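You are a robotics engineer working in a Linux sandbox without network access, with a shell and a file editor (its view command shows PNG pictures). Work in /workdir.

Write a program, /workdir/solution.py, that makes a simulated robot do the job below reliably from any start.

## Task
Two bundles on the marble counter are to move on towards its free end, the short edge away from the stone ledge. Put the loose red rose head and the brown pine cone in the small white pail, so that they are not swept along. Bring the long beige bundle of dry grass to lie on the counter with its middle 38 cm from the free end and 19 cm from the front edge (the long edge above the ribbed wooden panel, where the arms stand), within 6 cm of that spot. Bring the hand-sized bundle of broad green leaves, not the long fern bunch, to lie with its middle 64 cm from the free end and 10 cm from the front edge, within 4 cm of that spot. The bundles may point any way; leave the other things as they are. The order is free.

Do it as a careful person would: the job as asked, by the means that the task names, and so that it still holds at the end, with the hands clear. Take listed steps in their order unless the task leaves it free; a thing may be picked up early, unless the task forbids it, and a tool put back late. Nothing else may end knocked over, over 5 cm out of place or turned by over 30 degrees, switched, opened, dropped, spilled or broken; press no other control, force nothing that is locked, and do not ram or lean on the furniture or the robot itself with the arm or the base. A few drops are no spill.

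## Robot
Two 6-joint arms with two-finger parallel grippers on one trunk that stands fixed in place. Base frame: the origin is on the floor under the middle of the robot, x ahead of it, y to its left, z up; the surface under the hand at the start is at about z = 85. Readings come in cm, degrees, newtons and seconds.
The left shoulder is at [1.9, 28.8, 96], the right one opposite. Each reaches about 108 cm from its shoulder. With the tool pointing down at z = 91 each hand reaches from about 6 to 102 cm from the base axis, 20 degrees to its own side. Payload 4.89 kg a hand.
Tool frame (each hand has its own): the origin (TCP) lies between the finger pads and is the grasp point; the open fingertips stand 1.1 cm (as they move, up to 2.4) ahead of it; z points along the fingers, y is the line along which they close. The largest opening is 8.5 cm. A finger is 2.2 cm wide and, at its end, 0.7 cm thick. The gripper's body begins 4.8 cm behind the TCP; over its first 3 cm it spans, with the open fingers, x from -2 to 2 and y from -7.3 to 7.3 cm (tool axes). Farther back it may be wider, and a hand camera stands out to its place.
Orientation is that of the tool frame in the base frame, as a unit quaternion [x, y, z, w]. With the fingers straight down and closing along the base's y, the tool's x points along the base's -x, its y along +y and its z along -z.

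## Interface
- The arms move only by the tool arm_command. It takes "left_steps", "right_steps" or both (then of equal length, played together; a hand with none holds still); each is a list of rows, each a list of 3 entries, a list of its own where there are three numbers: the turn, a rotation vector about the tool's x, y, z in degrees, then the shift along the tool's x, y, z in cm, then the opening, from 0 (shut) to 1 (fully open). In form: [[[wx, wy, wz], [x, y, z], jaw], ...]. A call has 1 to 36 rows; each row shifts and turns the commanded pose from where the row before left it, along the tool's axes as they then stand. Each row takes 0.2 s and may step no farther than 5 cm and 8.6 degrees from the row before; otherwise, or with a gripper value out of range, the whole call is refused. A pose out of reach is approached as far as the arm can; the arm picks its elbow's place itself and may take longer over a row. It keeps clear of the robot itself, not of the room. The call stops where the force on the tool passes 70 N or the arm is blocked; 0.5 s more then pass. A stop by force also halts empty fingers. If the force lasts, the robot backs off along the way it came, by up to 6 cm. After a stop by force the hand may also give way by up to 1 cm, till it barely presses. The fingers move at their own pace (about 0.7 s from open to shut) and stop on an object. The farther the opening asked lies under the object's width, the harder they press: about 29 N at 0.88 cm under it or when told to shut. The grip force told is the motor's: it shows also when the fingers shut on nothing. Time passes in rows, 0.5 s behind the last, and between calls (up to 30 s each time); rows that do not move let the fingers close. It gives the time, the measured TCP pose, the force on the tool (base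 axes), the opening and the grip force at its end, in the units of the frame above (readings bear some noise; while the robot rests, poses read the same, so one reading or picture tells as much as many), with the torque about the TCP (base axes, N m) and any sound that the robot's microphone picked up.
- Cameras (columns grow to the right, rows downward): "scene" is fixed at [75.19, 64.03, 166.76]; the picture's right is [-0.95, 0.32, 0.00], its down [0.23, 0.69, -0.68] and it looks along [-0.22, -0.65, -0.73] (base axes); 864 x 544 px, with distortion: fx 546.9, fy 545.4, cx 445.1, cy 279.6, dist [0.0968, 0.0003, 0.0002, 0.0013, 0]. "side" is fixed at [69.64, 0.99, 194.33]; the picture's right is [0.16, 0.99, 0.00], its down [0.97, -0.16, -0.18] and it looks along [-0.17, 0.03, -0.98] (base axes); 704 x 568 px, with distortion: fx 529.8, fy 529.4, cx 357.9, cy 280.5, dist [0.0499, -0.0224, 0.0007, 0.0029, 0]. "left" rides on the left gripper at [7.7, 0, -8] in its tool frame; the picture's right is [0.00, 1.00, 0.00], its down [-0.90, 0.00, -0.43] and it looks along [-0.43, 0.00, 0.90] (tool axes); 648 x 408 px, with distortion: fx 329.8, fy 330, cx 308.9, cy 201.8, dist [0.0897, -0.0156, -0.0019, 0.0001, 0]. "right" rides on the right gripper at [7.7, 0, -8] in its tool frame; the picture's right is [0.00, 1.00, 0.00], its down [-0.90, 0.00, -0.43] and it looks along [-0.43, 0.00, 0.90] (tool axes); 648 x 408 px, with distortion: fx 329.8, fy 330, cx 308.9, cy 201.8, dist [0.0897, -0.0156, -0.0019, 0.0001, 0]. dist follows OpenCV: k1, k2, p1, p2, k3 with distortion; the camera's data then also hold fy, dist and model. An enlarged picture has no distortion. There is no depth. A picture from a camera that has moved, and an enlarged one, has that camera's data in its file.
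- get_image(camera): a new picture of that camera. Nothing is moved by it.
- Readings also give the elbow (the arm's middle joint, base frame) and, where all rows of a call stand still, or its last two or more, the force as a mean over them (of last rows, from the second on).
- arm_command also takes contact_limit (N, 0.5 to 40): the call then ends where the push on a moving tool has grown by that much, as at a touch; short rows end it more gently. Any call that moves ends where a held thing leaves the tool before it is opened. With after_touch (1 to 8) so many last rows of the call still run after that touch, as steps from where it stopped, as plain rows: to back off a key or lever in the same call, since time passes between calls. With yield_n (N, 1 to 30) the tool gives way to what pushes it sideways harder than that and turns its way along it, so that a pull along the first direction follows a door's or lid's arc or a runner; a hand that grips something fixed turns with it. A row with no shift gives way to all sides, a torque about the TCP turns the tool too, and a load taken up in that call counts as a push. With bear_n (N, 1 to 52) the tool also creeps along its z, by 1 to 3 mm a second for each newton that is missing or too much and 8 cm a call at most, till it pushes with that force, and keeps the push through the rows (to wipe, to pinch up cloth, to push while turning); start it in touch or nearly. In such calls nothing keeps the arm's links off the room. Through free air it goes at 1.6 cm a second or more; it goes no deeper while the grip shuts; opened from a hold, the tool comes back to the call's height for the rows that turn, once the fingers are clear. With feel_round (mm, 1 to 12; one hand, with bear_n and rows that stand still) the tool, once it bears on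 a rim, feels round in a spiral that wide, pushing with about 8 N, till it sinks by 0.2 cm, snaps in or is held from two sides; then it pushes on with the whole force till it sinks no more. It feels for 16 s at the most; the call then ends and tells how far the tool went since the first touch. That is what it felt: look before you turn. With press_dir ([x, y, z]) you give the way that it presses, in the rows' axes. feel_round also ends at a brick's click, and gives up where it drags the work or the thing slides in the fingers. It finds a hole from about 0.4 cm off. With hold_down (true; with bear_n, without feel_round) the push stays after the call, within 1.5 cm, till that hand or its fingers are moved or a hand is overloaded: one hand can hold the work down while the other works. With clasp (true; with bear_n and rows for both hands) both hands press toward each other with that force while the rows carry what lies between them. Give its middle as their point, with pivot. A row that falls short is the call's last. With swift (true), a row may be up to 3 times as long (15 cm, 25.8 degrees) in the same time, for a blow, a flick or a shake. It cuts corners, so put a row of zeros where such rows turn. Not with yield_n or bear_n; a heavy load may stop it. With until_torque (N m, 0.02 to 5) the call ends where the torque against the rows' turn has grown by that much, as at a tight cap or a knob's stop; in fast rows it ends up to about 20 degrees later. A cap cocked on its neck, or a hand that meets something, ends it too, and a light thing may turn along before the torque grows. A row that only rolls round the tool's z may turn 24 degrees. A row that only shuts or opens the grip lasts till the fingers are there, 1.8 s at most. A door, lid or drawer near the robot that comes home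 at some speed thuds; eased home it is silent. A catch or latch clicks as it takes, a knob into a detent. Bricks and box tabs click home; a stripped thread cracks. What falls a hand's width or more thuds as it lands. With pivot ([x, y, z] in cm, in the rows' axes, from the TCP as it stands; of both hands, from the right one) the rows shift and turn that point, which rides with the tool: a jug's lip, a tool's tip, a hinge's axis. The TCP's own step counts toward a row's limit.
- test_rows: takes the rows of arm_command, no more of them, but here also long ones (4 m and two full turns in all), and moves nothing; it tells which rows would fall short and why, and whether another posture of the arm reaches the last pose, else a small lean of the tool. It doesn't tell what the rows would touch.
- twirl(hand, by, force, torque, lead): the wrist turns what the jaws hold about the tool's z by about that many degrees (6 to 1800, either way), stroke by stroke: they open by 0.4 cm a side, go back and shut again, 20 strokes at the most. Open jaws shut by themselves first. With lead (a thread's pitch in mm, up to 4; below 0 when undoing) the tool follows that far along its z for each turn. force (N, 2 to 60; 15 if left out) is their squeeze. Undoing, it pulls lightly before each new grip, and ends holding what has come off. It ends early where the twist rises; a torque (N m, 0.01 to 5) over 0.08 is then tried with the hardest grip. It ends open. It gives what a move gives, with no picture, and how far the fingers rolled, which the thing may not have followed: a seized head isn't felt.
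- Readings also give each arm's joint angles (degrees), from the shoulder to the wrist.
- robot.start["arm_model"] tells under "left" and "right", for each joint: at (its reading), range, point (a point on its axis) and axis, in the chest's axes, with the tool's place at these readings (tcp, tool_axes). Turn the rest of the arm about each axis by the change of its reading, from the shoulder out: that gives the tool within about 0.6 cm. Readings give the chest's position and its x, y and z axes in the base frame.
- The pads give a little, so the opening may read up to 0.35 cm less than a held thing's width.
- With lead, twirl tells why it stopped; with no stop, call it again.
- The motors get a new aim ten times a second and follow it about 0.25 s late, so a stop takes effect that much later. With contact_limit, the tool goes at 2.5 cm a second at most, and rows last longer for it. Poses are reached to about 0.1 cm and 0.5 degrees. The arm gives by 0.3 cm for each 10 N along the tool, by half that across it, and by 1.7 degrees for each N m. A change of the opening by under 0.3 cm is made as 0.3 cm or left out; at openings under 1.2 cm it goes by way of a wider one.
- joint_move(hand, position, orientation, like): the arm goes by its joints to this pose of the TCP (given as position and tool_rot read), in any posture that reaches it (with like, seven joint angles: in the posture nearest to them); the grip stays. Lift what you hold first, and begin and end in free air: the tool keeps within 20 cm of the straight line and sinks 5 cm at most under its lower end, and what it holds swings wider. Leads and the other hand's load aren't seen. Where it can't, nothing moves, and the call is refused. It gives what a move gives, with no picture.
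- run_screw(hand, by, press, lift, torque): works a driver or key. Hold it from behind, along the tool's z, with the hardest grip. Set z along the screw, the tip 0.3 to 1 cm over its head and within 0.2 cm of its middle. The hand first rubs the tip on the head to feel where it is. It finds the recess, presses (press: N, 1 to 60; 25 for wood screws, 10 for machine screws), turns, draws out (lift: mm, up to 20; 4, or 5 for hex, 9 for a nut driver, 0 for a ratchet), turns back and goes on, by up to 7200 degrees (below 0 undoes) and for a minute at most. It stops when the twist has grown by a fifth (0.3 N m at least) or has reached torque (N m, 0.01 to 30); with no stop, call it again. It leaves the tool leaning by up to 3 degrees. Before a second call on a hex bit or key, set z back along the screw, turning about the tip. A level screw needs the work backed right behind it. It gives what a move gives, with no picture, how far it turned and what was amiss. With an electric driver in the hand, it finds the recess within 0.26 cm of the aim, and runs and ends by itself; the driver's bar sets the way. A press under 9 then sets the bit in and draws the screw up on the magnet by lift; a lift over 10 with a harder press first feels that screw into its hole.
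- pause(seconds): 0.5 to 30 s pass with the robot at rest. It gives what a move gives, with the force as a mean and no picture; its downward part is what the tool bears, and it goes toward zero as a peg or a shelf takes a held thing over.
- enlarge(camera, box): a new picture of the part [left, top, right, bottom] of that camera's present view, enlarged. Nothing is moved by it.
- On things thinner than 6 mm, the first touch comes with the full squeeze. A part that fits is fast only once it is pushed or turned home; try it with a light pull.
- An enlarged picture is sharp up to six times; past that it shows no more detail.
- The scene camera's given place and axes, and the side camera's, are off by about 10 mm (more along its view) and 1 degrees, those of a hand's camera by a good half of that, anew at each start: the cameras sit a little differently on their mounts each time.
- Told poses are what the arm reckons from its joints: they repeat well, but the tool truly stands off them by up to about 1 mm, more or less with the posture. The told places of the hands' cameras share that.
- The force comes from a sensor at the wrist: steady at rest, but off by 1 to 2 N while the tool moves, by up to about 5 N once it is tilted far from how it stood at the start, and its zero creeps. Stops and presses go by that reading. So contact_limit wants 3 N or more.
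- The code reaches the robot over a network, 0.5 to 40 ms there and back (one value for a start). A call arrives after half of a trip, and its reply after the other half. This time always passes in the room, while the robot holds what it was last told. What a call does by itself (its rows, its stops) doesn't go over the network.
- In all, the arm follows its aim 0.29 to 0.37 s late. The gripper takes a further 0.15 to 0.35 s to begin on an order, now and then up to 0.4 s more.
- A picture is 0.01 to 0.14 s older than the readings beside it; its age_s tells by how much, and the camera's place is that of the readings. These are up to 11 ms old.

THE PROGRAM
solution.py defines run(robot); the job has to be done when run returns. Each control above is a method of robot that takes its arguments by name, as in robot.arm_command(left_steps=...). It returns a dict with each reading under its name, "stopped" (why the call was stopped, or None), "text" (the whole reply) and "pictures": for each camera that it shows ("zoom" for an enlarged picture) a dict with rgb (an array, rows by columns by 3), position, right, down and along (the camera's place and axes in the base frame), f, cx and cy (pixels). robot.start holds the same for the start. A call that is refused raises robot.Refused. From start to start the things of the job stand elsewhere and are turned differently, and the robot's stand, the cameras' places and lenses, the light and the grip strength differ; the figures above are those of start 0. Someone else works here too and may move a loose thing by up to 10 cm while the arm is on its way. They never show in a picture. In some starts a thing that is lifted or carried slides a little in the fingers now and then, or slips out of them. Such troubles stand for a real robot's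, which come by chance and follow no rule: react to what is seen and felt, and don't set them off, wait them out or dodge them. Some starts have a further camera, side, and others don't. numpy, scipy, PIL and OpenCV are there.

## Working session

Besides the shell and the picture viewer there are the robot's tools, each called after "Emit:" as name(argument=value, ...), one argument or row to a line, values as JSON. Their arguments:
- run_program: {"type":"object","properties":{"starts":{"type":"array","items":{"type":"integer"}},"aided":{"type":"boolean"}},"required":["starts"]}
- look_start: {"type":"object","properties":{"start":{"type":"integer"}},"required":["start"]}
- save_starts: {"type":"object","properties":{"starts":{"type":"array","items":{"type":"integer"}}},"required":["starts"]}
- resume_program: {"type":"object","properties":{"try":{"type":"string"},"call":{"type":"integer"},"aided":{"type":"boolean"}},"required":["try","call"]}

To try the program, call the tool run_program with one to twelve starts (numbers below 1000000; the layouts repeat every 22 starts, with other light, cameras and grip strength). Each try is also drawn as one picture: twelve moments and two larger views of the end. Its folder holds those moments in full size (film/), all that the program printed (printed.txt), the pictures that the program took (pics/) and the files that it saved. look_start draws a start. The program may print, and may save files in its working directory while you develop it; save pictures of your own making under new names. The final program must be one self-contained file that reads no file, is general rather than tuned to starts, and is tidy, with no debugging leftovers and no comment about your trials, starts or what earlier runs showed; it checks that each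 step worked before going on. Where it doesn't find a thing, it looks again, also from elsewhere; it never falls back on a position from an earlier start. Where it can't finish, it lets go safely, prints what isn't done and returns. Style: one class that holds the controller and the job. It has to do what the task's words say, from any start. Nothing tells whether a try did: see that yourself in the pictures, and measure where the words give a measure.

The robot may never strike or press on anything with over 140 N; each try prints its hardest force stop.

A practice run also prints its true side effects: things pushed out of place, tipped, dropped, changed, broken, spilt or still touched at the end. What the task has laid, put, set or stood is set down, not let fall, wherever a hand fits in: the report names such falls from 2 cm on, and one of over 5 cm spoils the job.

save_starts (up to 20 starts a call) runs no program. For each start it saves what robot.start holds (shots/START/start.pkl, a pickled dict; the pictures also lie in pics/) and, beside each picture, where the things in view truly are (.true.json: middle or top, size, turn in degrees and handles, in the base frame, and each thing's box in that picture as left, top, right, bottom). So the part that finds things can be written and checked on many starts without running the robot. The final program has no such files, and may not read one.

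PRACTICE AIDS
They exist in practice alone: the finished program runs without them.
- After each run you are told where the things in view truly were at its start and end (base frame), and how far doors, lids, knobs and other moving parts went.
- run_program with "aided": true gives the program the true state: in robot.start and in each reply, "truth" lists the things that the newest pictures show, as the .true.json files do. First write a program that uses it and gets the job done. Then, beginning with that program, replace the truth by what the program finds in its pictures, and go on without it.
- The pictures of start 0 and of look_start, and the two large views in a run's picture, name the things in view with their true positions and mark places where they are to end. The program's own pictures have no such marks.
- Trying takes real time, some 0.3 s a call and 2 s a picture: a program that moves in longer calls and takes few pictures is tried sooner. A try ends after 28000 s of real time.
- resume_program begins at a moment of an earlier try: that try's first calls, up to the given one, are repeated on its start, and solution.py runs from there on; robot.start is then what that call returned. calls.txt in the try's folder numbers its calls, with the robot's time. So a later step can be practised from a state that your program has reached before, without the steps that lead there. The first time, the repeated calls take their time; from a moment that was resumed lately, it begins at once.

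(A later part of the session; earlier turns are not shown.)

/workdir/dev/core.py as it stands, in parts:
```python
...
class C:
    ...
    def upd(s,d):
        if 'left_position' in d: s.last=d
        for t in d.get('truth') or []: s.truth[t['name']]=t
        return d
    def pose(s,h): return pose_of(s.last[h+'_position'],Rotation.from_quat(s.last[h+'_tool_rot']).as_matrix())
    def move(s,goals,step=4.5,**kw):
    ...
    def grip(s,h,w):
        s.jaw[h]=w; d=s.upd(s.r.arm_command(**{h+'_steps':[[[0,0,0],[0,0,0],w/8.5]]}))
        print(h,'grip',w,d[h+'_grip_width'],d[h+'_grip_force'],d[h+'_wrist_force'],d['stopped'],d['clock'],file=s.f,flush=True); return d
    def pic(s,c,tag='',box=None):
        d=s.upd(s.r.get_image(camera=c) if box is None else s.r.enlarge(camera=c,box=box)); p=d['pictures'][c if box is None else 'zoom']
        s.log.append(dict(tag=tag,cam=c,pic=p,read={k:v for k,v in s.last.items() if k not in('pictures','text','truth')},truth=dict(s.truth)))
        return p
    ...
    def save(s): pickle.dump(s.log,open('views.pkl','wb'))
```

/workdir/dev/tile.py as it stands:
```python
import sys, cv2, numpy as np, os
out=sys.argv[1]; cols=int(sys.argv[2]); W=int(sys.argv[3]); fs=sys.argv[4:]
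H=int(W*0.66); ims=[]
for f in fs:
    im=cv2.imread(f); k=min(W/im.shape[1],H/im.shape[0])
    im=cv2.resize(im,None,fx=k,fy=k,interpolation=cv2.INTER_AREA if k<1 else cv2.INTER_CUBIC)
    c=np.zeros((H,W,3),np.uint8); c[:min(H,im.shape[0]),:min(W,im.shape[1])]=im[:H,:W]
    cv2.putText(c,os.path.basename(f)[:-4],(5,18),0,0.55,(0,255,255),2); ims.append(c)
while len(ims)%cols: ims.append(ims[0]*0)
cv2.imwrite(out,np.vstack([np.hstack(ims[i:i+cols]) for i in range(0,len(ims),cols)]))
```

```bash
cd /workdir; head -1 runs/007_start3/log.txt | cut -c1-300; for s in 3 10; do echo == $s; tail -24 runs/007_start$s/log.txt | sed -E 's/\[[-0-9., ]*, 0.0, [-0-9., ]*\]//' | tr -s ' ' | cut -c1-170 | head -20; done; echo == 8; grep -B3 -A2 "70\|blocked" runs/007_start8/log.txt | grep -B3 -A2 stopped | tr -s ' ' | cut -c1-260 | head -14
```

```text
[(np.float64(-13.396230500939), np.float64(42.5050615110362), np.float64(39.202722474035255), np.float64(10.003436924762427), np.float64(24.20962302063629)), (np.float64(13.400661586107866), np.float64(42.49734188761365), np.float64(39.20032343188571), np.float64(9.999778430756857), np.float64(24.20
== 3
right [ 99.5 -26.4 107. 1.3 24. 0.6] [ 0. 0.1 -0.1 -0.1 -0.5 -0.2] [-0.2, 0.2, 0.8] 3.07 40.2 None 52.3
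right [ 80. 2. 111.9 21.8 11.1 4.5] [ 0.1 0. 0. -0. 0.2 -0.2] [0.2, -0.7, 0.3] 3.07 39.9 None 55.4
right [ 81.4 2.6 104. 21.8 5.6 2.2] [ 0. 0. 0. 0. -0. 0.4] [-0.3, -0.3, 0.2] 3.07 40.3 None 56.7
right [81.4 2.6 99. 21.8 5.6 2.2] [-0. -0. 0. 0. -0.1 -0.1] [0.1, -0.4, 0.5] 3.07 40.1 None 59.4
right grip 3.9699999999999998 4.0 0.0 [0.1, -0.4, 0.6] None 60.7
right [ 81.4 2.6 107. 21.8 9.3 3.7] [ 0. 0. -0.1 -0. 0.2 -0. ] [0.2, 0.1, -0.1] 4.0 0.0 None 61.8
right grip 8.5 8.47 0.0 None 63.7
right [ 79. 0. 108.8 -128.2 3.7 1.5] [ 0. -0.1 0.1 0. -0.1 0. ] [0.1, 0.1, 0.4] 8.47 0.1 None 68.6
right [ 40. -35. 120. 0. 0. 0.] [-0. 0.1 -0.2 0. 0.1 0.1] [0.1, 0.3, 0.5] 8.47 0.0 None 73.0
left [ 38.3 13.7 111.7 -23.1 0. -0. ] [-0.1 -0. 0.1 -0.2 0.1 0.3] [0.1, 0.4, 0.5] 8.51 0.0 None 75.3
left [ 42. 12.1 94.3 -23.1 0. 0. ] [-0.1 -0.1 0. 0.4 -0.1 -0.4] [-0.7, 0.5, 0.1] 8.51 0.1 None 76.8
left [ 42. 12.1 87.8 -23.1 0. -0. ] [ 0.1 0. -0.1 -0.1 0.1 0.1] [-0.6, -0.3, 0.1] 8.51 0.0 None 80.1
left grip 3.6 3.63 0.3 [-0.4, 0.1, 0.1] None 82.0
left grip 3.3 3.33 0.0 [-0.5, 0.5, 0.0] stopped in row 1 (left hand): the held thing left the tool; the commanded pose is now the measured one 83.8
left grip 3.0 3.0 3.4 [-0.6, 0.5, 1.0] None 84.7
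left [ 42. 12.1 107. -23.1 0. -0. ] [ 0. 0. -0. -0.1 0. 0. ] [-0.4, 0.5, -0.6] 3.0 3.2 None 86.7
left [ 80.8 2.8 112. -18.5 7.6 -2.5] [ 0. 0. -0. -0. -0.3 -0. ] [-0.6, 0.3, -0.3] 3.0 3.3 None 90.3
left [ 81.4 2.6 104. -18.5 1.9 -0.6] [-0. 0. 0. -0.1 0.4 -0.2] [0.2, -0.2, 0.2] 3.0 2.8 None 91.7
left [ 81.4 2.6 99. -18.5 1.9 -0.6] [-0. 0. 0. -0.1 -0.2 -0.1] [-0.3, 0.5, 0.8] 3.0 3.5 None 94.4
left grip 3.9 3.92 0.1 [-0.3, 0.1, 0.1] None 95.7
== 10
right grip 3.6 3.63 0.0 [-0.3, 0.4, 0.5] None 68.3
right grip 3.3 3.37 0.5 [-0.1, 0.4, 0.3] stopped in row 1 (right hand): the held thing left the tool; the commanded pose is now the measured one 70.8
right grip 3.0 3.04 0.6 [0.0, 0.1, 0.7] stopped in row 1 (right hand): the held thing left the tool; the commanded pose is now the measured one 72.8
right grip 2.7 2.81 0.5 [-0.3, 0.4, 0.8] stopped in row 1 (right hand): the held thing left the tool; the commanded pose is now the measured one 74.6
right grip 2.4 2.51 0.0 [-0.3, 0.4, 0.8] None 76.3
right [ 35.9 6.9 107. 45. 0. 0. ] [ 0.1 -0.1 -17.2 0.1 0.1 0.3] [0.1, -0.2, -0.1] 2.41 0.5 stopped in row 1 (right hand): the held thing left the tool; the commanded pose
right grip 8.5 8.48 0.1 None 78.6
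right [ 33. 4.3 111.7 45.2 0. 0. ] [-0.1 0. 0. -0.2 0.1 -0.1] [-0.1, 0.3, 0.0] 8.48 0.0 None 80.3
right [35.8 7.1 94.3 45.2 0. 0. ] [ 0. 0. -0. 0.4 -0.5 0. ] [-0.2, -0.1, 0.7] 8.48 0.0 None 81.8
right [35.8 7.1 87.8 45.2 0. 0. ] [ 0. -0. -0. -0.2 0. 0.3] [0.5, 0.2, 1.0] 8.48 0.0 None 85.2
right grip 3.6 3.6 0.1 [1.2, 0.7, 0.9] None 87.1
right grip 3.3 3.27 0.1 [0.9, 0.6, 0.7] None 88.7
right grip 3.0 3.0 0.1 [0.9, 0.6, 0.9] None 90.3
right grip 2.7 2.71 0.2 [1.1, 0.7, 0.8] None 91.8
right grip 2.4 2.48 2.6 [1.1, 0.6, 1.3] None 92.9
right [ 35.8 7.1 107. 45.2 0. 0. ] [-0. 0. -0. -0.2 0.1 0. ] [-0.3, 0.2, 0.6] 2.44 1.7 None 95.0
right [ 90.6 -9.1 111.5 12.8 21.5 4.9] [ 0. 0.2 0.1 0.3 0.2 -0.1] [0.5, 0.3, 0.2] 2.44 2.0 None 100.2
right [ 94.1 -8.3 104. 12.8 21.5 4.9] [ 0. 0. 0. -0.3 0.2 -0.3] [0.1, 0.8, 0.4] 2.41 1.7 None 101.5
right [94.1 -8.3 99. 12.8 21.5 4.9] [-0.1 -0. 0. 0.3 -0.1 0.5] [0.1, 0.2, 0.8] 2.41 1.4 None 104.3
right grip 3.31 3.27 0.0 None 105.6
== 8
```

```bash
cd /workdir; python3 - <<'E'
import pickle,cv2,numpy as np
ims=[]
for s in (3,10):
    L=pickle.load(open(f'runs/007_start{s}/views.pkl','rb'))
    for i,v in enumerate(L):
        if i>=8 and ('rose' in v['tag'] or v['tag']=='fallen') and v['read']['clock']>64:
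            t=v['truth']['rose head']; print(s,v['tag'],v['read']['clock'],{k:x for k,x in t.items() if k!='name'})
            if v['tag'].split()[0] in('low','fallen') or 'over' in v['tag']: ims.append(v['pic']['rgb'][150:380,160:460,::-1])
cv2.imwrite('dev/t.png',np.hstack(ims))
E
grep -n "stopped" runs/007_start8/log.txt | tr -s ' ' | cut -c1-250; grep -n "" runs/007_start10/calls.txt | sed -n 44,56p | tr '\n' ';'
```

```text
3 look rose head 75.3 {'centre': [42.0, 12.1, 86.7], 'size': [3.9, 4.0, 3.5], 'yaw': 41.0, 'tilt': 0, 'foot_top_z': [85.0, 88.5]}
3 hover rose head 76.8 {'centre': [42.0, 12.1, 86.7], 'size': [3.9, 4.0, 3.5], 'yaw': 41.0, 'tilt': 0, 'foot_top_z': [85.0, 88.5]}
3 low rose head 80.1 {'centre': [42.0, 12.1, 86.7], 'size': [3.9, 4.0, 3.5], 'yaw': 41.0, 'tilt': 0, 'foot_top_z': [85.0, 88.5]}
3 pail held rose head 90.3 {'centre': [80.8, 2.8, 111.0], 'size': [3.9, 4.0, 3.5], 'yaw': 47.0, 'tilt': 8, 'foot_top_z': [108.9, 113.0]}
3 pail over rose head 91.7 {'centre': [81.4, 2.6, 103.0], 'size': [3.9, 4.0, 3.5], 'yaw': 46.0, 'tilt': 2, 'foot_top_z': [101.2, 104.8]}
10 low rose head 66.8 {'centre': [35.9, 6.9, 86.7], 'size': [3.9, 4.0, 3.5], 'yaw': 89.0, 'tilt': 0, 'foot_top_z': [85.0, 88.5]}
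10 fallen 78.6 {'centre': [35.8, 7.1, 86.7], 'size': [3.9, 4.0, 3.5], 'yaw': 91.0, 'tilt': 0, 'foot_top_z': [85.0, 88.5]}
10 look rose head 80.3 {'centre': [35.8, 7.1, 86.7], 'size': [3.9, 4.0, 3.5], 'yaw': 91.0, 'tilt': 0, 'foot_top_z': [85.0, 88.5]}
10 hover rose head 81.8 {'centre': [35.8, 7.1, 86.7], 'size': [3.9, 4.0, 3.5], 'yaw': 91.0, 'tilt': 0, 'foot_top_z': [85.0, 88.5]}
10 low rose head 85.2 {'centre': [35.8, 7.1, 86.7], 'size': [3.9, 4.0, 3.5], 'yaw': 91.0, 'tilt': 0, 'foot_top_z': [85.0, 88.5]}
10 pail held rose head 100.2 {'centre': [90.9, -8.6, 110.6], 'size': [3.9, 4.0, 3.5], 'yaw': 65.0, 'tilt': 22, 'foot_top_z': [107.9, 113.2]}
10 pail over rose head 101.5 {'centre': [94.3, -7.9, 103.0], 'size': [3.9, 4.0, 3.5], 'yaw': 63.0, 'tilt': 23, 'foot_top_z': [100.3, 105.6]}
15:right [83.3 -8. 94.3 14.6 0. 0. ] [-0.6 -0.2 2.5 0.3 0.2 0. ] [0.1, -0.5, 1.7] 8.51 0.0 [14.6, 52.0, 0.0, 39.7, 91.9, 90.0, -0.3] stopped in row 5 (right hand): the force on the tool passed its limit at 71 N (the readings are from after the stop);
16:right [83.3 -8. 87.8 14.6 0. 0. ] [-0.6 -0.1 9. 0.3 0.2 0.3] [0.2, 0.2, 0.0] 8.51 0.2 [14.6, 51.9, 0.0, 39.9, 92.2, 89.8, -0.3] stopped in row 2 (right hand): the force on the tool changed by as much as was asked; the commanded pose now lies on th
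36:left grip 3.6 3.84 6.8 [0.5, -0.7, 0.6] stopped in row 1 (left hand): the held thing left the tool; the commanded pose is now the measured one 65.0
37:left [ 48.3 2.7 107. -29.5 0. -0. ] [-0. 0. -8.8 0. 0.2 -0.3] [0.0, -0.9, -0.8] 3.65 0.0 [29.4, 13.3, 0.0, 99.2, 112.7, 89.9, 0.0] stopped in row 4 (left hand): the held thing left the tool; the commanded pose is now the measured one 66.4
44:44 54.5 s enlarge;45:45 59.2 s arm_command;46:46 61.9 s arm_command;47:47 61.9 s get_image;48:48 63.4 s arm_command;49:49 63.4 s get_image;50:50 66.8 s arm_command;51:51 66.8 s get_image;52:52 68.3 s arm_command;53:53 70.8 s arm_command;54:54 72.8 s arm_command;55:55 74.6 s arm_command;56:56 76.3 s arm_command;
```

View /workdir/dev/t.png

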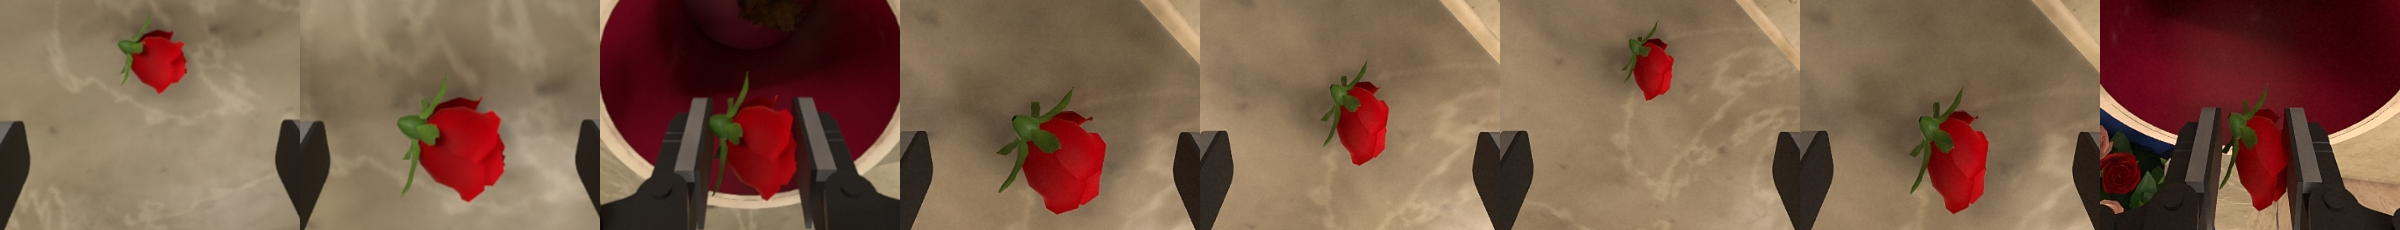

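```bash
cd /workdir; for s in 3 5 7 8 10 13 16 18; do echo "== $s: $(grep -E "grip (2\.2|3\.6|3\.3|3\.0|2\.7|2\.4) " runs/007_start$s/log.txt | sed -E 's/stopped in row 1.*measured one/LEFT/; s/None//; s/(left|right) grip//; s/\[.*\]//' | tr -s ' ' | tr '\n' '|')"; done
python3 - <<'E'
import pickle,cv2,numpy as np
r1=[];r2=[]
for s in (3,5,7,8,10,13,16,18):
    L=pickle.load(open(f'runs/007_start{s}/views.pkl','rb'))
    a=[v for v in L if v['tag']=='low rose head'][0]; b=[v for v in L if v['tag']=='pail over rose head'][0]
    r1.append(a['pic']['rgb'][170:370,210:420,::-1]); r2.append(b['pic']['rgb'][170:370,210:420,::-1])
cv2.imwrite('dev/t.png',np.vstack([np.hstack(r1),np.hstack(r2)]))
E
```

```text
== 3:  2.2 3.77 41.9 22.5| 2.2 4.55 38.6 38.2| 2.2 3.07 40.5 50.2| 3.6 3.63 0.3 82.0| 3.3 3.33 0.0 LEFT 83.8| 3.0 3.0 3.4 84.7|
== 5:  2.2 3.95 27.7 22.7| 2.2 2.32 2.9 36.2| 2.2 2.21 1.1 46.8| 3.6 3.67 2.2 65.5|
== 7:  2.2 3.84 41.7 22.3| 2.2 3.4 39.5 37.4| 3.6 3.64 0.2 62.8| 3.3 3.24 2.7 64.0|
== 8:  2.2 2.17 0.1 23.3| 2.2 4.05 42.1 34.4| 3.6 3.84 6.8 LEFT 65.0| 3.6 3.69 1.7 76.0| 3.3 3.4 3.8 77.3|
== 10:  2.2 3.73 28.0 22.5| 2.2 3.4 27.8 37.2| 3.6 3.63 0.0 68.3| 3.3 3.37 0.5 LEFT 70.8| 3.0 3.04 0.6 LEFT 72.8| 2.7 2.81 0.5 LEFT 74.6| 2.4 2.51 0.0 76.3| 3.6 3.6 0.1 87.1| 3.3 3.27 0.1 88.7| 3.0 3.0 0.1 90.3| 2.7 2.71 0.2 91.8| 2.4 2.48 2.6 92.9|
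== 13:  2.2 4.1 25.1 28.3| 3.6 4.61 0.0 LEFT 58.8| 3.3 3.38 2.5 59.8|
== 16:  2.2 4.0 44.6 23.7| 2.2 3.39 44.4 38.4| 3.6 3.58 0.6 68.7| 3.3 3.36 1.5 69.9| 3.0 3.2 3.9 71.0|
== 18:  2.2 3.77 38.9 22.5| 2.2 2.24 0.1 36.3| 2.2 2.24 0.1 45.7| 3.6 3.64 0.7 68.1| 3.3 3.17 3.5 69.4|
```

View /workdir/dev/t.png

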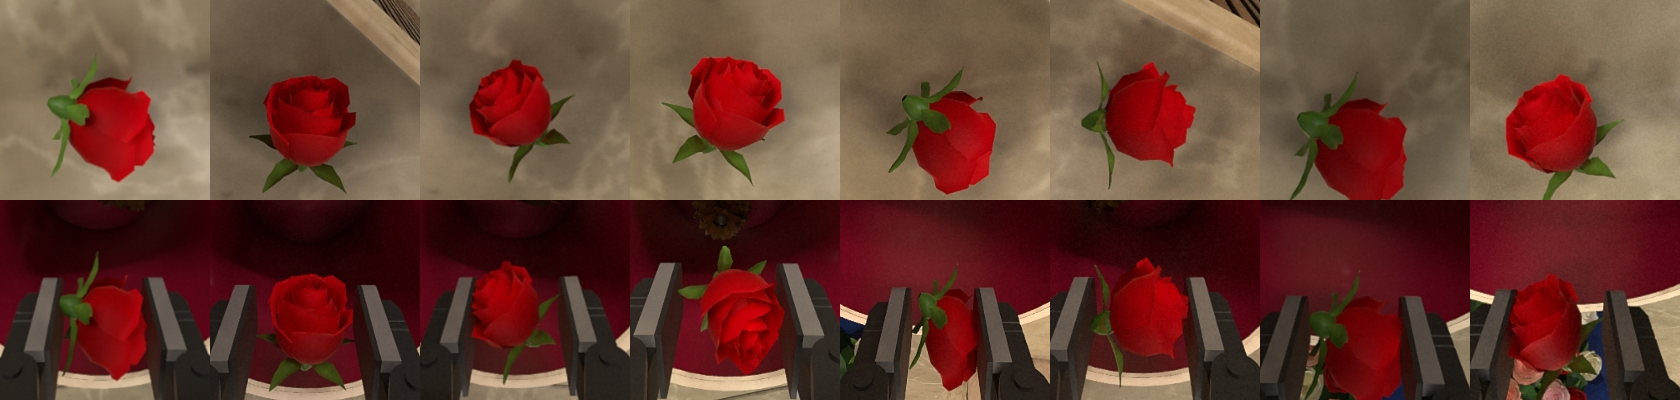

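```bash
cd /workdir; cat > dev/e6.py <<'E'
import time
def run(robot):
    s=C(robot) if 'left_position' in robot.start else None
    h='right'
    def show(tag,d): print(tag,d['clock'],d[h+'_grip_width'],d[h+'_grip_force'],d[h+'_wrist_force'],(d['stopped'] or '')[28:60],[l for l in d['text'].split('\n') if ':' not in l or 'sound' in l])
    d=robot.arm_command(right_steps=[[[0,0,0],[0,0,0],3.7/8.5]]); show('3.7',d)
    d=robot.arm_command(right_steps=[[[0,0,0],[0.01,0,0],3.3/8.5]]); show('3.3',d)
    ims=[]
    for i in range(16):
        ims.append(robot.get_image(camera=h)['pictures'][h]['rgb'][170:370,210:420,::-1]); time.sleep(0.08)
    cv2.imwrite('film_grip.png',np.vstack([np.hstack(ims[:8]),np.hstack(ims[8:])]))
    for i in range(8): show('p',robot.pause(seconds=0.5))
E
cat dev/core.py dev/reach.py dev/e6.py > solution.py
```

```text
(no output)
```

Emit:
resume_program(
  try="runs/007_start10",
  call=50,
  aided=true,
)

```text
start 10: the program ran to its end; ended at 81 s after 26 calls; force stops 0; side effects: rose head broken; rose head is still touched; picture: runs/008_start10/film.png
truly, at the start (base frame, cm): rose head middle [35.9, 6.9, 86.7], turned 89.0 degrees; dye pail middle [94.1, -8.3, 92.5], turned -164.0 degrees; pine cone middle [70.3, -4.3, 87.8], turned -47.0 degrees; dry grass bundle middle [57.0, 3.0, 87.7], turned 0.0 degrees; marble counter top [44.0, 10.0, 85.0], turned -90.0 degrees; bundle of washed leaves middle [40.4, -22.7, 86.7], turned 0.0 degrees; fern bunch middle [47.0, -43.2, 89.4], turned -90.0 degrees
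truly, at the end (base frame, cm): rose head middle [35.7, 7.0, 86.7], turned 91.0 degrees; dye pail middle [94.1, -8.3, 92.5], turned -164.0 degrees; pine cone middle [96.6, -10.1, 86.8], turned 124.0 degrees; dry grass bundle middle [57.0, 3.0, 87.7], turned 0.0 degrees; marble counter top [44.0, 10.0, 85.0], turned -90.0 degrees; bundle of washed leaves middle [40.4, -22.7, 86.7], turned 0.0 degrees; rose petal middle [57.2, 60.2, 85.2], turned -100.0 degrees
truly, parts that move: blue tape dispenser roll turns from 0 (shut) to 360 (open) degrees: -0 at the start, -0 to -0 on the way, -0 at the end; blue small tape dispenser roll turns from 0 (shut) to 360 (open) degrees: -0 at the start, -0 to -0 on the way, -0 at the end
3.7 68.5 3.73 0.4 [0.0, 0.3, 0.4]  []
3.3 70.5 3.37 0.5 [-0.1, -0.1, 0.0] ): the held thing left the tool; []
p 73.6 3.37 0.8 [-0.4, 0.0, 0.1]  []
p 74.6 3.37 0.5 [-0.2, 0.0, 0.3]  []
p 75.7 3.37 1.0 [-0.3, -0.3, 0.1]  []
p 76.7 3.37 0.6 [-0.2, -0.2, 0.1]  []
p 77.7 3.37 0.3 [-0.2, -0.4, 0.3]  []
p 78.8 3.37 0.1 [-0.4, -0.1, 0.2]  []
p 79.8 3.37 0.5 [-0.3, -0.2, 0.3]  []
p 80.8 3.37 0.5 [-0.2, -0.2, 0.3]  []
```

```bash
cd /workdir; cat > dev/e6.py <<'E'
import time
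def run(robot):
    h='right'
    def show(tag,d): print(tag,d['clock'],d[h+'_grip_width'],d[h+'_grip_force'],d[h+'_wrist_force'],(d['stopped'] or '')[28:60],d[h+'_position'])
    d=robot.arm_command(right_steps=[[[0,0,0],[0,0,0],3.7/8.5]]); show('3.7',d)
    ims=[robot.get_image(camera=h)['pictures'][h]['rgb'][170:370,210:420,::-1]]
    d=robot.arm_command(right_steps=[[[0,0,0],[0.2,0,0],3.3/8.5]]); show('3.3',d)
    T=[]
    for i in range(15):
        r=robot.get_image(camera=h); ims.append(r['pictures'][h]['rgb'][170:370,210:420,::-1]); T.append(r['text'][:60]); time.sleep(0.05)
    print(T[0],T[-1],r['taken'])
    cv2.imwrite('film_grip.png',np.vstack([np.hstack(ims[:8]),np.hstack(ims[8:])]))
    for i in range(2): show('p',robot.pause(seconds=0.5))
E
cat dev/core.py dev/reach.py dev/e6.py > solution.py
```

```text
(no output)
```

Emit:
resume_program(
  try="runs/007_start10",
  call=50,
)

```text
start 10: the program ran to its end; ended at 74 s after 20 calls; force stops 0; side effects: rose head broken; rose head is still touched; picture: runs/009_start10/film.png
truly, at the start (base frame, cm): rose head middle [35.9, 6.9, 86.7], turned 89.0 degrees; dye pail middle [94.1, -8.3, 92.5], turned -164.0 degrees; pine cone middle [70.3, -4.3, 87.8], turned -47.0 degrees; dry grass bundle middle [57.0, 3.0, 87.7], turned 0.0 degrees; marble counter top [44.0, 10.0, 85.0], turned -90.0 degrees; bundle of washed leaves middle [40.4, -22.7, 86.7], turned 0.0 degrees; fern bunch middle [47.0, -43.2, 89.4], turned -90.0 degrees
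truly, at the end (base frame, cm): rose head middle [35.5, 6.9, 86.7], turned 91.0 degrees; dye pail middle [94.1, -8.3, 92.5], turned -164.0 degrees; pine cone middle [96.6, -10.1, 86.8], turned 124.0 degrees; dry grass bundle middle [57.0, 3.0, 87.7], turned 0.0 degrees; marble counter top [44.0, 10.0, 85.0], turned -90.0 degrees; bundle of washed leaves middle [40.4, -22.7, 86.7], turned 0.0 degrees; rose petal middle [57.2, 60.2, 85.2], turned -100.0 degrees
3.7 68.5 3.73 0.4 [0.0, 0.3, 0.4]  [35.96, 6.89, 87.75]
3.3 70.1 3.33 0.0 [0.0, -0.2, 0.2]  [35.83, 6.71, 87.74]
taken taken 
p 72.6 3.37 1.0 [-0.3, -0.6, 0.3]  [35.84, 6.72, 87.71]
p 73.6 3.37 0.7 [-0.3, -0.6, 0.3]  [35.84, 6.72, 87.71]
```

View /workdir/runs/009_start10/film_grip.png

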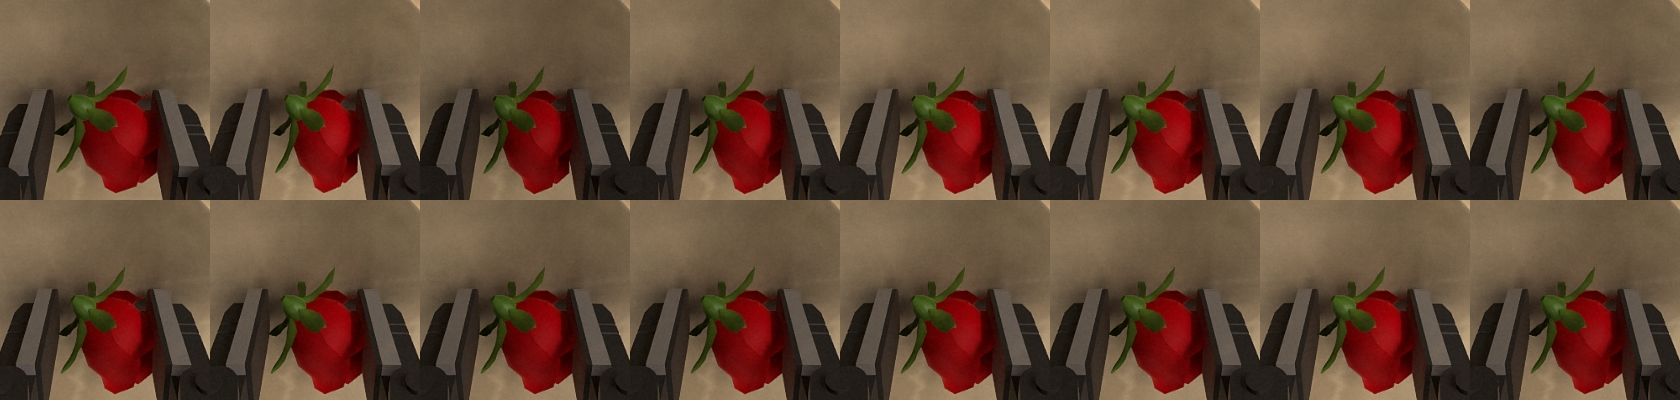

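```bash
cd /workdir; cat > dev/e6.py <<'E'
def run(robot):
    h='right'
    def show(tag,d): print(tag,d['clock'],d[h+'_grip_width'],d[h+'_grip_force'],d[h+'_wrist_force'][2],(d['stopped'] or '')[31:50])
    z=[[0,0,0],[0,0,0]]
    for w in (3.9,3.8,3.7,3.6,3.55,3.5):
        robot.arm_command(right_steps=[z+[(w+0.45)/8.5]])
        d=robot.arm_command(right_steps=[z+[w/8.5]]); show(w,d)
        show('  p',robot.pause(seconds=0.5))
    robot.get_image(camera=h)
    d=robot.arm_command(right_steps=[[[0,0,0],[0,0,-1],w/8.5]]*3); show('lift',d)
    robot.get_image(camera=h)
    d=robot.arm_command(right_steps=[[[0,0,0],[0,0,1],w/8.5]]*3); show('down',d)
    robot.arm_command(right_steps=[z+[.8]])
E
cat dev/core.py dev/reach.py dev/e6.py > solution.py
```

```text
(no output)
```

Emit:
resume_program(
  try="runs/007_start10",
  call=50,
)

```text
start 10: the program ran to its end; ended at 94 s after 23 calls; force stops 0; side effects: none; picture: runs/010_start10/film.png
truly, at the start (base frame, cm): rose head middle [35.9, 6.9, 86.7], turned 89.0 degrees; dye pail middle [94.1, -8.3, 92.5], turned -164.0 degrees; pine cone middle [70.3, -4.3, 87.8], turned -47.0 degrees; dry grass bundle middle [57.0, 3.0, 87.7], turned 0.0 degrees; marble counter top [44.0, 10.0, 85.0], turned -90.0 degrees; bundle of washed leaves middle [40.4, -22.7, 86.7], turned 0.0 degrees; fern bunch middle [47.0, -43.2, 89.4], turned -90.0 degrees
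truly, at the end (base frame, cm): rose head middle [35.7, 7.1, 86.7], turned 91.0 degrees; dye pail middle [94.1, -8.3, 92.5], turned -164.0 degrees; pine cone middle [96.6, -10.1, 86.8], turned 124.0 degrees; dry grass bundle middle [57.0, 3.0, 87.7], turned 0.0 degrees; marble counter top [44.0, 10.0, 85.0], turned -90.0 degrees; bundle of washed leaves middle [40.4, -22.7, 86.7], turned 0.0 degrees; rose petal middle [57.2, 60.2, 85.2], turned -100.0 degrees
3.9 69.6 3.89 0.2 0.1 
  p 70.6 3.89 0.1 0.1 
3.8 73.5 3.8 0.1 0.2 
  p 74.6 3.8 0.0 0.2 
3.7 77.2 3.73 0.1 0.2 
  p 78.3 3.73 0.3 0.2 
3.6 81.1 3.63 0.5 0.6 
  p 82.2 3.63 0.9 0.5 
3.55 84.8 3.6 1.5 0.7 
  p 85.9 3.56 0.5 0.8 
3.5 89.0 3.53 0.7 0.5 the held thing left
  p 90.1 3.53 0.4 0.5 
lift 91.4 3.53 1.0 -0.7 
down 92.7 3.53 1.0 0.5
```

```bash
cd /workdir; python3 dev/tile.py dev/t.png 2 500 $(ls runs/010_start10/pics/*right.png | tail -2); cat > dev/e6.py <<'E'
def run(robot):
    s=C(robot); h='right'
    def show(tag,d): return '%.1f:%.2f/%.1f%s '%(tag,d[h+'_grip_width'],d[h+'_grip_force'],'L' if d['stopped'] else '')
    z=[[0,0,0],[0,0,0]]
    q0=s.pose(h)
    for turn,dz in ((-90,0),(-60,0),(-30,0),(30,0),(60,0),(0,0.7),(0,-0.3)):
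        s.jaw[h]=6.5
        s.pic(h); c=s.T('rose head')
        q=q0.copy(); q[:2]=c[:2]; q[3]+=turn; q[2]+=dz
        s.move({h:q}); out=''
        for w in np.arange(4.2,2.8,-0.1):
            d=s.upd(robot.arm_command(right_steps=[z+[(w+0.45)/8.5],z+[w/8.5]]))
            if d[h+'_grip_force']>0.45 or d['stopped']: out+=show(w,d)
            if d[h+'_grip_force']>3 or d['stopped']: break
        s.pic(h)
        print(turn,dz,'rel yaw',round(s.truth['rose head']['yaw']-q[3]),s.truth['rose head']['tilt'],out,d['clock'])
        s.grip(h,6.5)
E
cat dev/core.py dev/reach.py dev/e6.py > solution.py
```

```text
(no output)
```

View /workdir/dev/t.png

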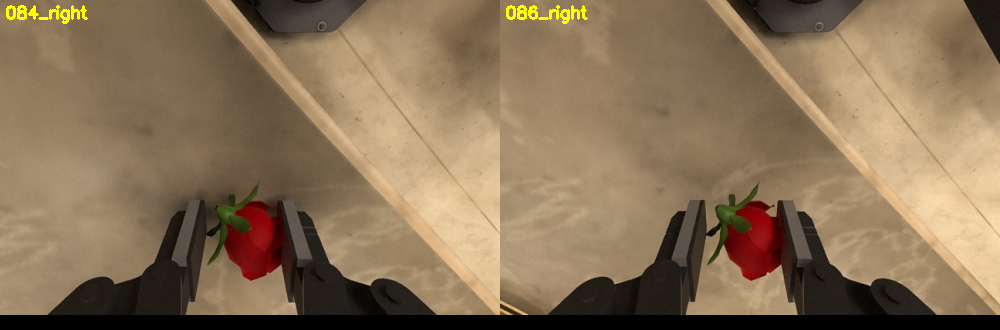

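Emit:
resume_program(
  try="runs/007_start10",
  call=50,
  aided=true,
)

```text
start 10: the program ran to its end; ended at 214 s after 96 calls; force stops 0; side effects: rose head broken; picture: runs/011_start10/film.png
truly, at the start (base frame, cm): rose head middle [35.9, 6.9, 86.7], turned 89.0 degrees; dye pail middle [94.1, -8.3, 92.5], turned -164.0 degrees; pine cone middle [70.3, -4.3, 87.8], turned -47.0 degrees; dry grass bundle middle [57.0, 3.0, 87.7], turned 0.0 degrees; marble counter top [44.0, 10.0, 85.0], turned -90.0 degrees; bundle of washed leaves middle [40.4, -22.7, 86.7], turned 0.0 degrees; fern bunch middle [47.0, -43.2, 89.4], turned -90.0 degrees
truly, at the end (base frame, cm): rose head middle [35.7, 7.5, 86.7], turned 92.0 degrees; dye pail middle [94.1, -8.3, 92.5], turned -164.0 degrees; pine cone middle [96.6, -10.1, 86.8], turned 124.0 degrees; dry grass bundle middle [57.0, 3.0, 87.7], turned 0.0 degrees; marble counter top [44.0, 10.0, 85.0], turned -90.0 degrees; bundle of washed leaves middle [40.4, -22.7, 86.7], turned 0.0 degrees; rose petal middle [57.2, 60.2, 85.2], turned -100.0 degrees
-90 0 rel yaw 131 0 3.7:3.76/0.6 3.6:3.63/1.1L  82.6
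-60 0 rel yaw 102 0 3.7:3.73/0.7 3.6:3.70/0.2L  97.6
-30 0 rel yaw 71 0 3.7:3.76/0.5 3.6:3.63/0.6 3.4:3.43/0.8 3.3:3.33/1.4 3.2:3.27/1.2 3.1:3.27/2.1L  123.7
30 0 rel yaw 9 0 3.8:3.80/0.7 3.6:3.63/0.7 3.5:3.56/0.9 3.4:3.46/0.7L  144.4
60 0 rel yaw -20 0 3.7:3.73/0.8 3.6:3.70/0.1L  160.2
0 0.7 rel yaw 44 0 3.1:3.14/0.9 3.0:3.07/0.7 2.9:2.97/2.6 2.8:3.07/7.0L  191.3
0 -0.3 rel yaw 47 0 3.2:3.07/4.5  212.4
```

```bash
cd /workdir; cat > dev/e7.py <<'E'
def run(robot):
    s=C(robot); h='right'; out=open('out.txt','w')
    def show(tag,d): return '%.1f:%.2f/%.1f%s '%(tag,d[h+'_grip_width'],d[h+'_grip_force'],'L' if d['stopped'] else '')
    z=[[0,0,0],[0,0,0]]
    s.move({'left':[40,45,120,0,0,0]})
    c=s.T('rose head'); s.jaw[h]=6.5; s.move({h:[c[0],c[1],94,0,0,0]}); s.r.pause(seconds=1)
    for rel in (0,22,45,68,90,112,135,158):
        s.jaw[h]=6.5
        s.pic(h); c=s.T('rose head'); yaw=(s.truth['rose head']['yaw']-rel+60)%180-60
        s.move({h:[c[0],c[1],92,yaw,0,0]}); s.move({h:[c[0],c[1],87.45,yaw,0,0]},step=1.5); txt=''
        for w in np.arange(4.1,2.6,-0.1):
            s.upd(robot.arm_command(right_steps=[z+[(w+0.45)/8.5]]))
            d=s.upd(robot.arm_command(right_steps=[z+[w/8.5]]))
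            if d[h+'_grip_force']>0.45 or d['stopped']: txt+=show(w,d)
            if d[h+'_grip_force']>3 or d['stopped']: break
        s.pic(h,'grip')
        print('rel',round(s.truth['rose head']['yaw']-yaw),s.truth['rose head']['tilt'],txt,'Fz',d[h+'_wrist_force'][2],file=out,flush=True)
        s.grip(h,6.5); s.move({h:[c[0],c[1],92,yaw,0,0]})
    s.save()
E
cat dev/core.py dev/reach.py dev/e7.py > solution.py
```

```text
(no output)
```

Emit:
run_program(
  starts=[10,0,35],
  aided=true,
)

```text
start 10: the program ran to its end; ended at 256 s after 191 calls; force stops 0; side effects: rose head broken; picture: runs/012_start10/film.png
truly, at the start (base frame, cm): rose head middle [35.9, 6.9, 86.7], turned 89.0 degrees; dye pail middle [94.1, -8.3, 92.5], turned -164.0 degrees; pine cone middle [70.3, -4.3, 87.8], turned -47.0 degrees; dry grass bundle middle [57.0, 3.0, 87.7], turned 0.0 degrees; marble counter top [44.0, 10.0, 85.0], turned -90.0 degrees; bundle of washed leaves middle [40.4, -22.7, 86.7], turned 0.0 degrees; fern bunch middle [47.0, -43.2, 89.4], turned -90.0 degrees
truly, at the end (base frame, cm): rose head middle [36.0, 8.0, 86.7], turned 80.0 degrees; dye pail middle [94.1, -8.3, 92.5], turned -164.0 degrees; pine cone middle [70.3, -4.3, 87.8], turned -47.0 degrees; dry grass bundle middle [57.0, 3.0, 87.7], turned 0.0 degrees; marble counter top [44.0, 10.0, 85.0], turned -90.0 degrees; bundle of washed leaves middle [40.4, -22.7, 86.7], turned 0.0 degrees; rose petal middle [57.2, 60.2, 85.2], turned -100.0 degrees

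start 0: the program ran to its end; ended at 242 s after 187 calls; force stops 0; side effects: none; picture: runs/012_start0/film.png
truly, at the start (base frame, cm): rose head middle [39.9, -5.7, 86.7], turned 116.0 degrees; dye pail middle [81.3, -0.6, 92.5], turned 65.0 degrees; pine cone middle [74.0, -16.8, 87.8], turned 121.0 degrees; dry grass bundle middle [62.0, 3.0, 87.7], turned 0.0 degrees; marble counter top [49.0, 10.0, 85.0], turned -90.0 degrees; bundle of washed leaves middle [45.4, -22.7, 86.7], turned 0.0 degrees
truly, at the end (base frame, cm): rose head middle [39.4, -4.7, 86.7], turned 99.0 degrees; dye pail middle [81.3, -0.6, 92.5], turned 65.0 degrees; pine cone middle [74.0, -16.8, 87.8], turned 121.0 degrees; dry grass bundle middle [62.0, 3.0, 87.7], turned 0.0 degrees; marble counter top [49.0, 10.0, 85.0], turned -90.0 degrees; bundle of washed leaves middle [45.4, -22.7, 86.7], turned 0.0 degrees; fern bunch middle [52.0, -43.2, 89.4], turned -90.0 degrees; rose petal middle [36.5, -46.3, 85.1], turned 110.0 degrees; rose petal middle [62.2, 60.2, 85.2], turned -100.0 degrees

start 35: the program ran to its end; ended at 274 s after 213 calls; force stops 0; side effects: rose head broken; picture: runs/012_start35/film.png
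truly, at the start (base frame, cm): rose head middle [38.3, -8.9, 86.7], turned 126.0 degrees; dye pail middle [89.5, -24.9, 92.5], turned -72.0 degrees; pine cone middle [89.8, -7.9, 87.8], turned 16.0 degrees; dry grass bundle middle [62.0, 3.0, 87.7], turned 0.0 degrees; marble counter top [49.0, 10.0, 85.0], turned -90.0 degrees; bundle of washed leaves middle [45.4, -22.7, 86.7], turned 0.0 degrees
truly, at the end (base frame, cm): rose head middle [37.9, -8.7, 86.7], turned 100.0 degrees; dye pail middle [89.5, -24.9, 92.5], turned -72.0 degrees; pine cone middle [89.8, -7.9, 87.8], turned 16.0 degrees; dry grass bundle middle [62.0, 3.0, 87.7], turned 0.0 degrees; marble counter top [49.0, 10.0, 85.0], turned -90.0 degrees; bundle of washed leaves middle [45.4, -22.7, 86.7], turned 0.0 degrees; fern bunch middle [52.0, -43.2, 89.4], turned -90.0 degrees; rose petal middle [36.6, -46.3, 85.1], turned 110.0 degrees; rose petal middle [62.2, 60.3, 85.2], turned -100.0 degrees
```

```bash
cd /workdir; for s in 10 0 35; do echo == $s; cat runs/012_start$s/out.txt; done; python3 - <<'E'
import pickle,cv2,numpy as np
R=[]
for s in (10,0,35):
    L=pickle.load(open(f'runs/012_start{s}/views.pkl','rb'))
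    R.append(np.hstack([v['pic']['rgb'][190:390,210:420,::-1] for v in L if v['tag']=='grip']))
cv2.imwrite('dev/t.png',np.vstack(R))
E
```

```text
== 10
rel -1 0 3.9:3.96/0.6 3.8:3.83/0.1L  Fz 0.3
rel 21 0 3.5:3.53/0.0L  Fz -0.3
rel 45 0 3.4:3.40/1.3 3.3:3.27/2.0 3.2:3.23/0.1L  Fz 0.7
rel 65 0 3.3:3.33/0.8 3.2:3.27/1.7 3.1:3.14/0.0L  Fz 0.9
rel 90 0 3.4:3.27/1.6 3.3:3.27/2.0 3.2:3.20/2.2 3.1:3.37/6.8L  Fz 0.9
rel 111 0 3.3:3.33/0.6 3.2:3.20/0.7L  Fz 0.9
rel 131 0 3.5:3.53/1.5 3.4:3.46/1.5 3.3:3.89/1.1L  Fz 0.3
rel -19 0 3.5:3.43/2.0 3.4:3.53/0.4L  Fz 0.8
== 0
rel -2 0 3.8:3.82/0.7 3.7:3.74/0.1L  Fz 1.7
rel 21 0 3.4:3.43/0.0L  Fz 1.0
rel 49 0 3.5:3.39/3.0 3.4:3.43/1.4 3.3:3.39/1.5 3.2:3.31/1.7 3.1:3.24/2.9 3.0:3.16/3.1  Fz 1.8
rel 66 0 3.4:3.47/0.9 3.3:3.35/1.1L  Fz 1.1
rel 90 0 3.7:3.74/0.8 3.6:3.51/1.6 3.5:3.55/1.5 3.4:3.51/2.1 3.3:3.43/2.2 3.2:3.35/2.9 3.1:3.28/3.1  Fz 2.0
rel 111 0 3.3:3.24/8.7  Fz 1.8
rel 121 0 3.5:3.47/0.2L  Fz 0.8
rel 159 0 3.5:4.02/2.0L  Fz 1.0
== 35
rel 179 0 3.8:3.73/2.1 3.7:3.76/1.2 3.6:3.67/1.6 3.5:4.36/1.4L  Fz 0.3
rel 21 0 3.7:3.67/0.6 3.6:3.60/0.6 3.5:3.53/0.9 3.4:3.37/3.1  Fz 0.6
rel 48 0 3.5:3.47/1.6 3.4:3.40/2.1 3.3:3.37/2.3 3.2:3.24/1.2L  Fz 0.0
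rel 66 0 3.3:3.20/1.8 3.2:3.24/2.1 3.1:3.17/2.1 3.0:3.11/3.1  Fz 1.1
rel 89 0 3.5:3.53/1.0 3.4:3.47/1.9 3.3:3.31/2.1 3.2:3.24/0.1L  Fz -0.5
rel 108 0 3.1:3.01/1.6 3.0:3.04/1.7 2.9:3.01/2.4 2.8:2.84/0.5L  Fz 0.1
rel 114 0 3.0:3.04/0.6 2.9:2.92/0.0L  Fz 0.0
rel 159 0 3.5:3.56/0.0L  Fz -0.4
```

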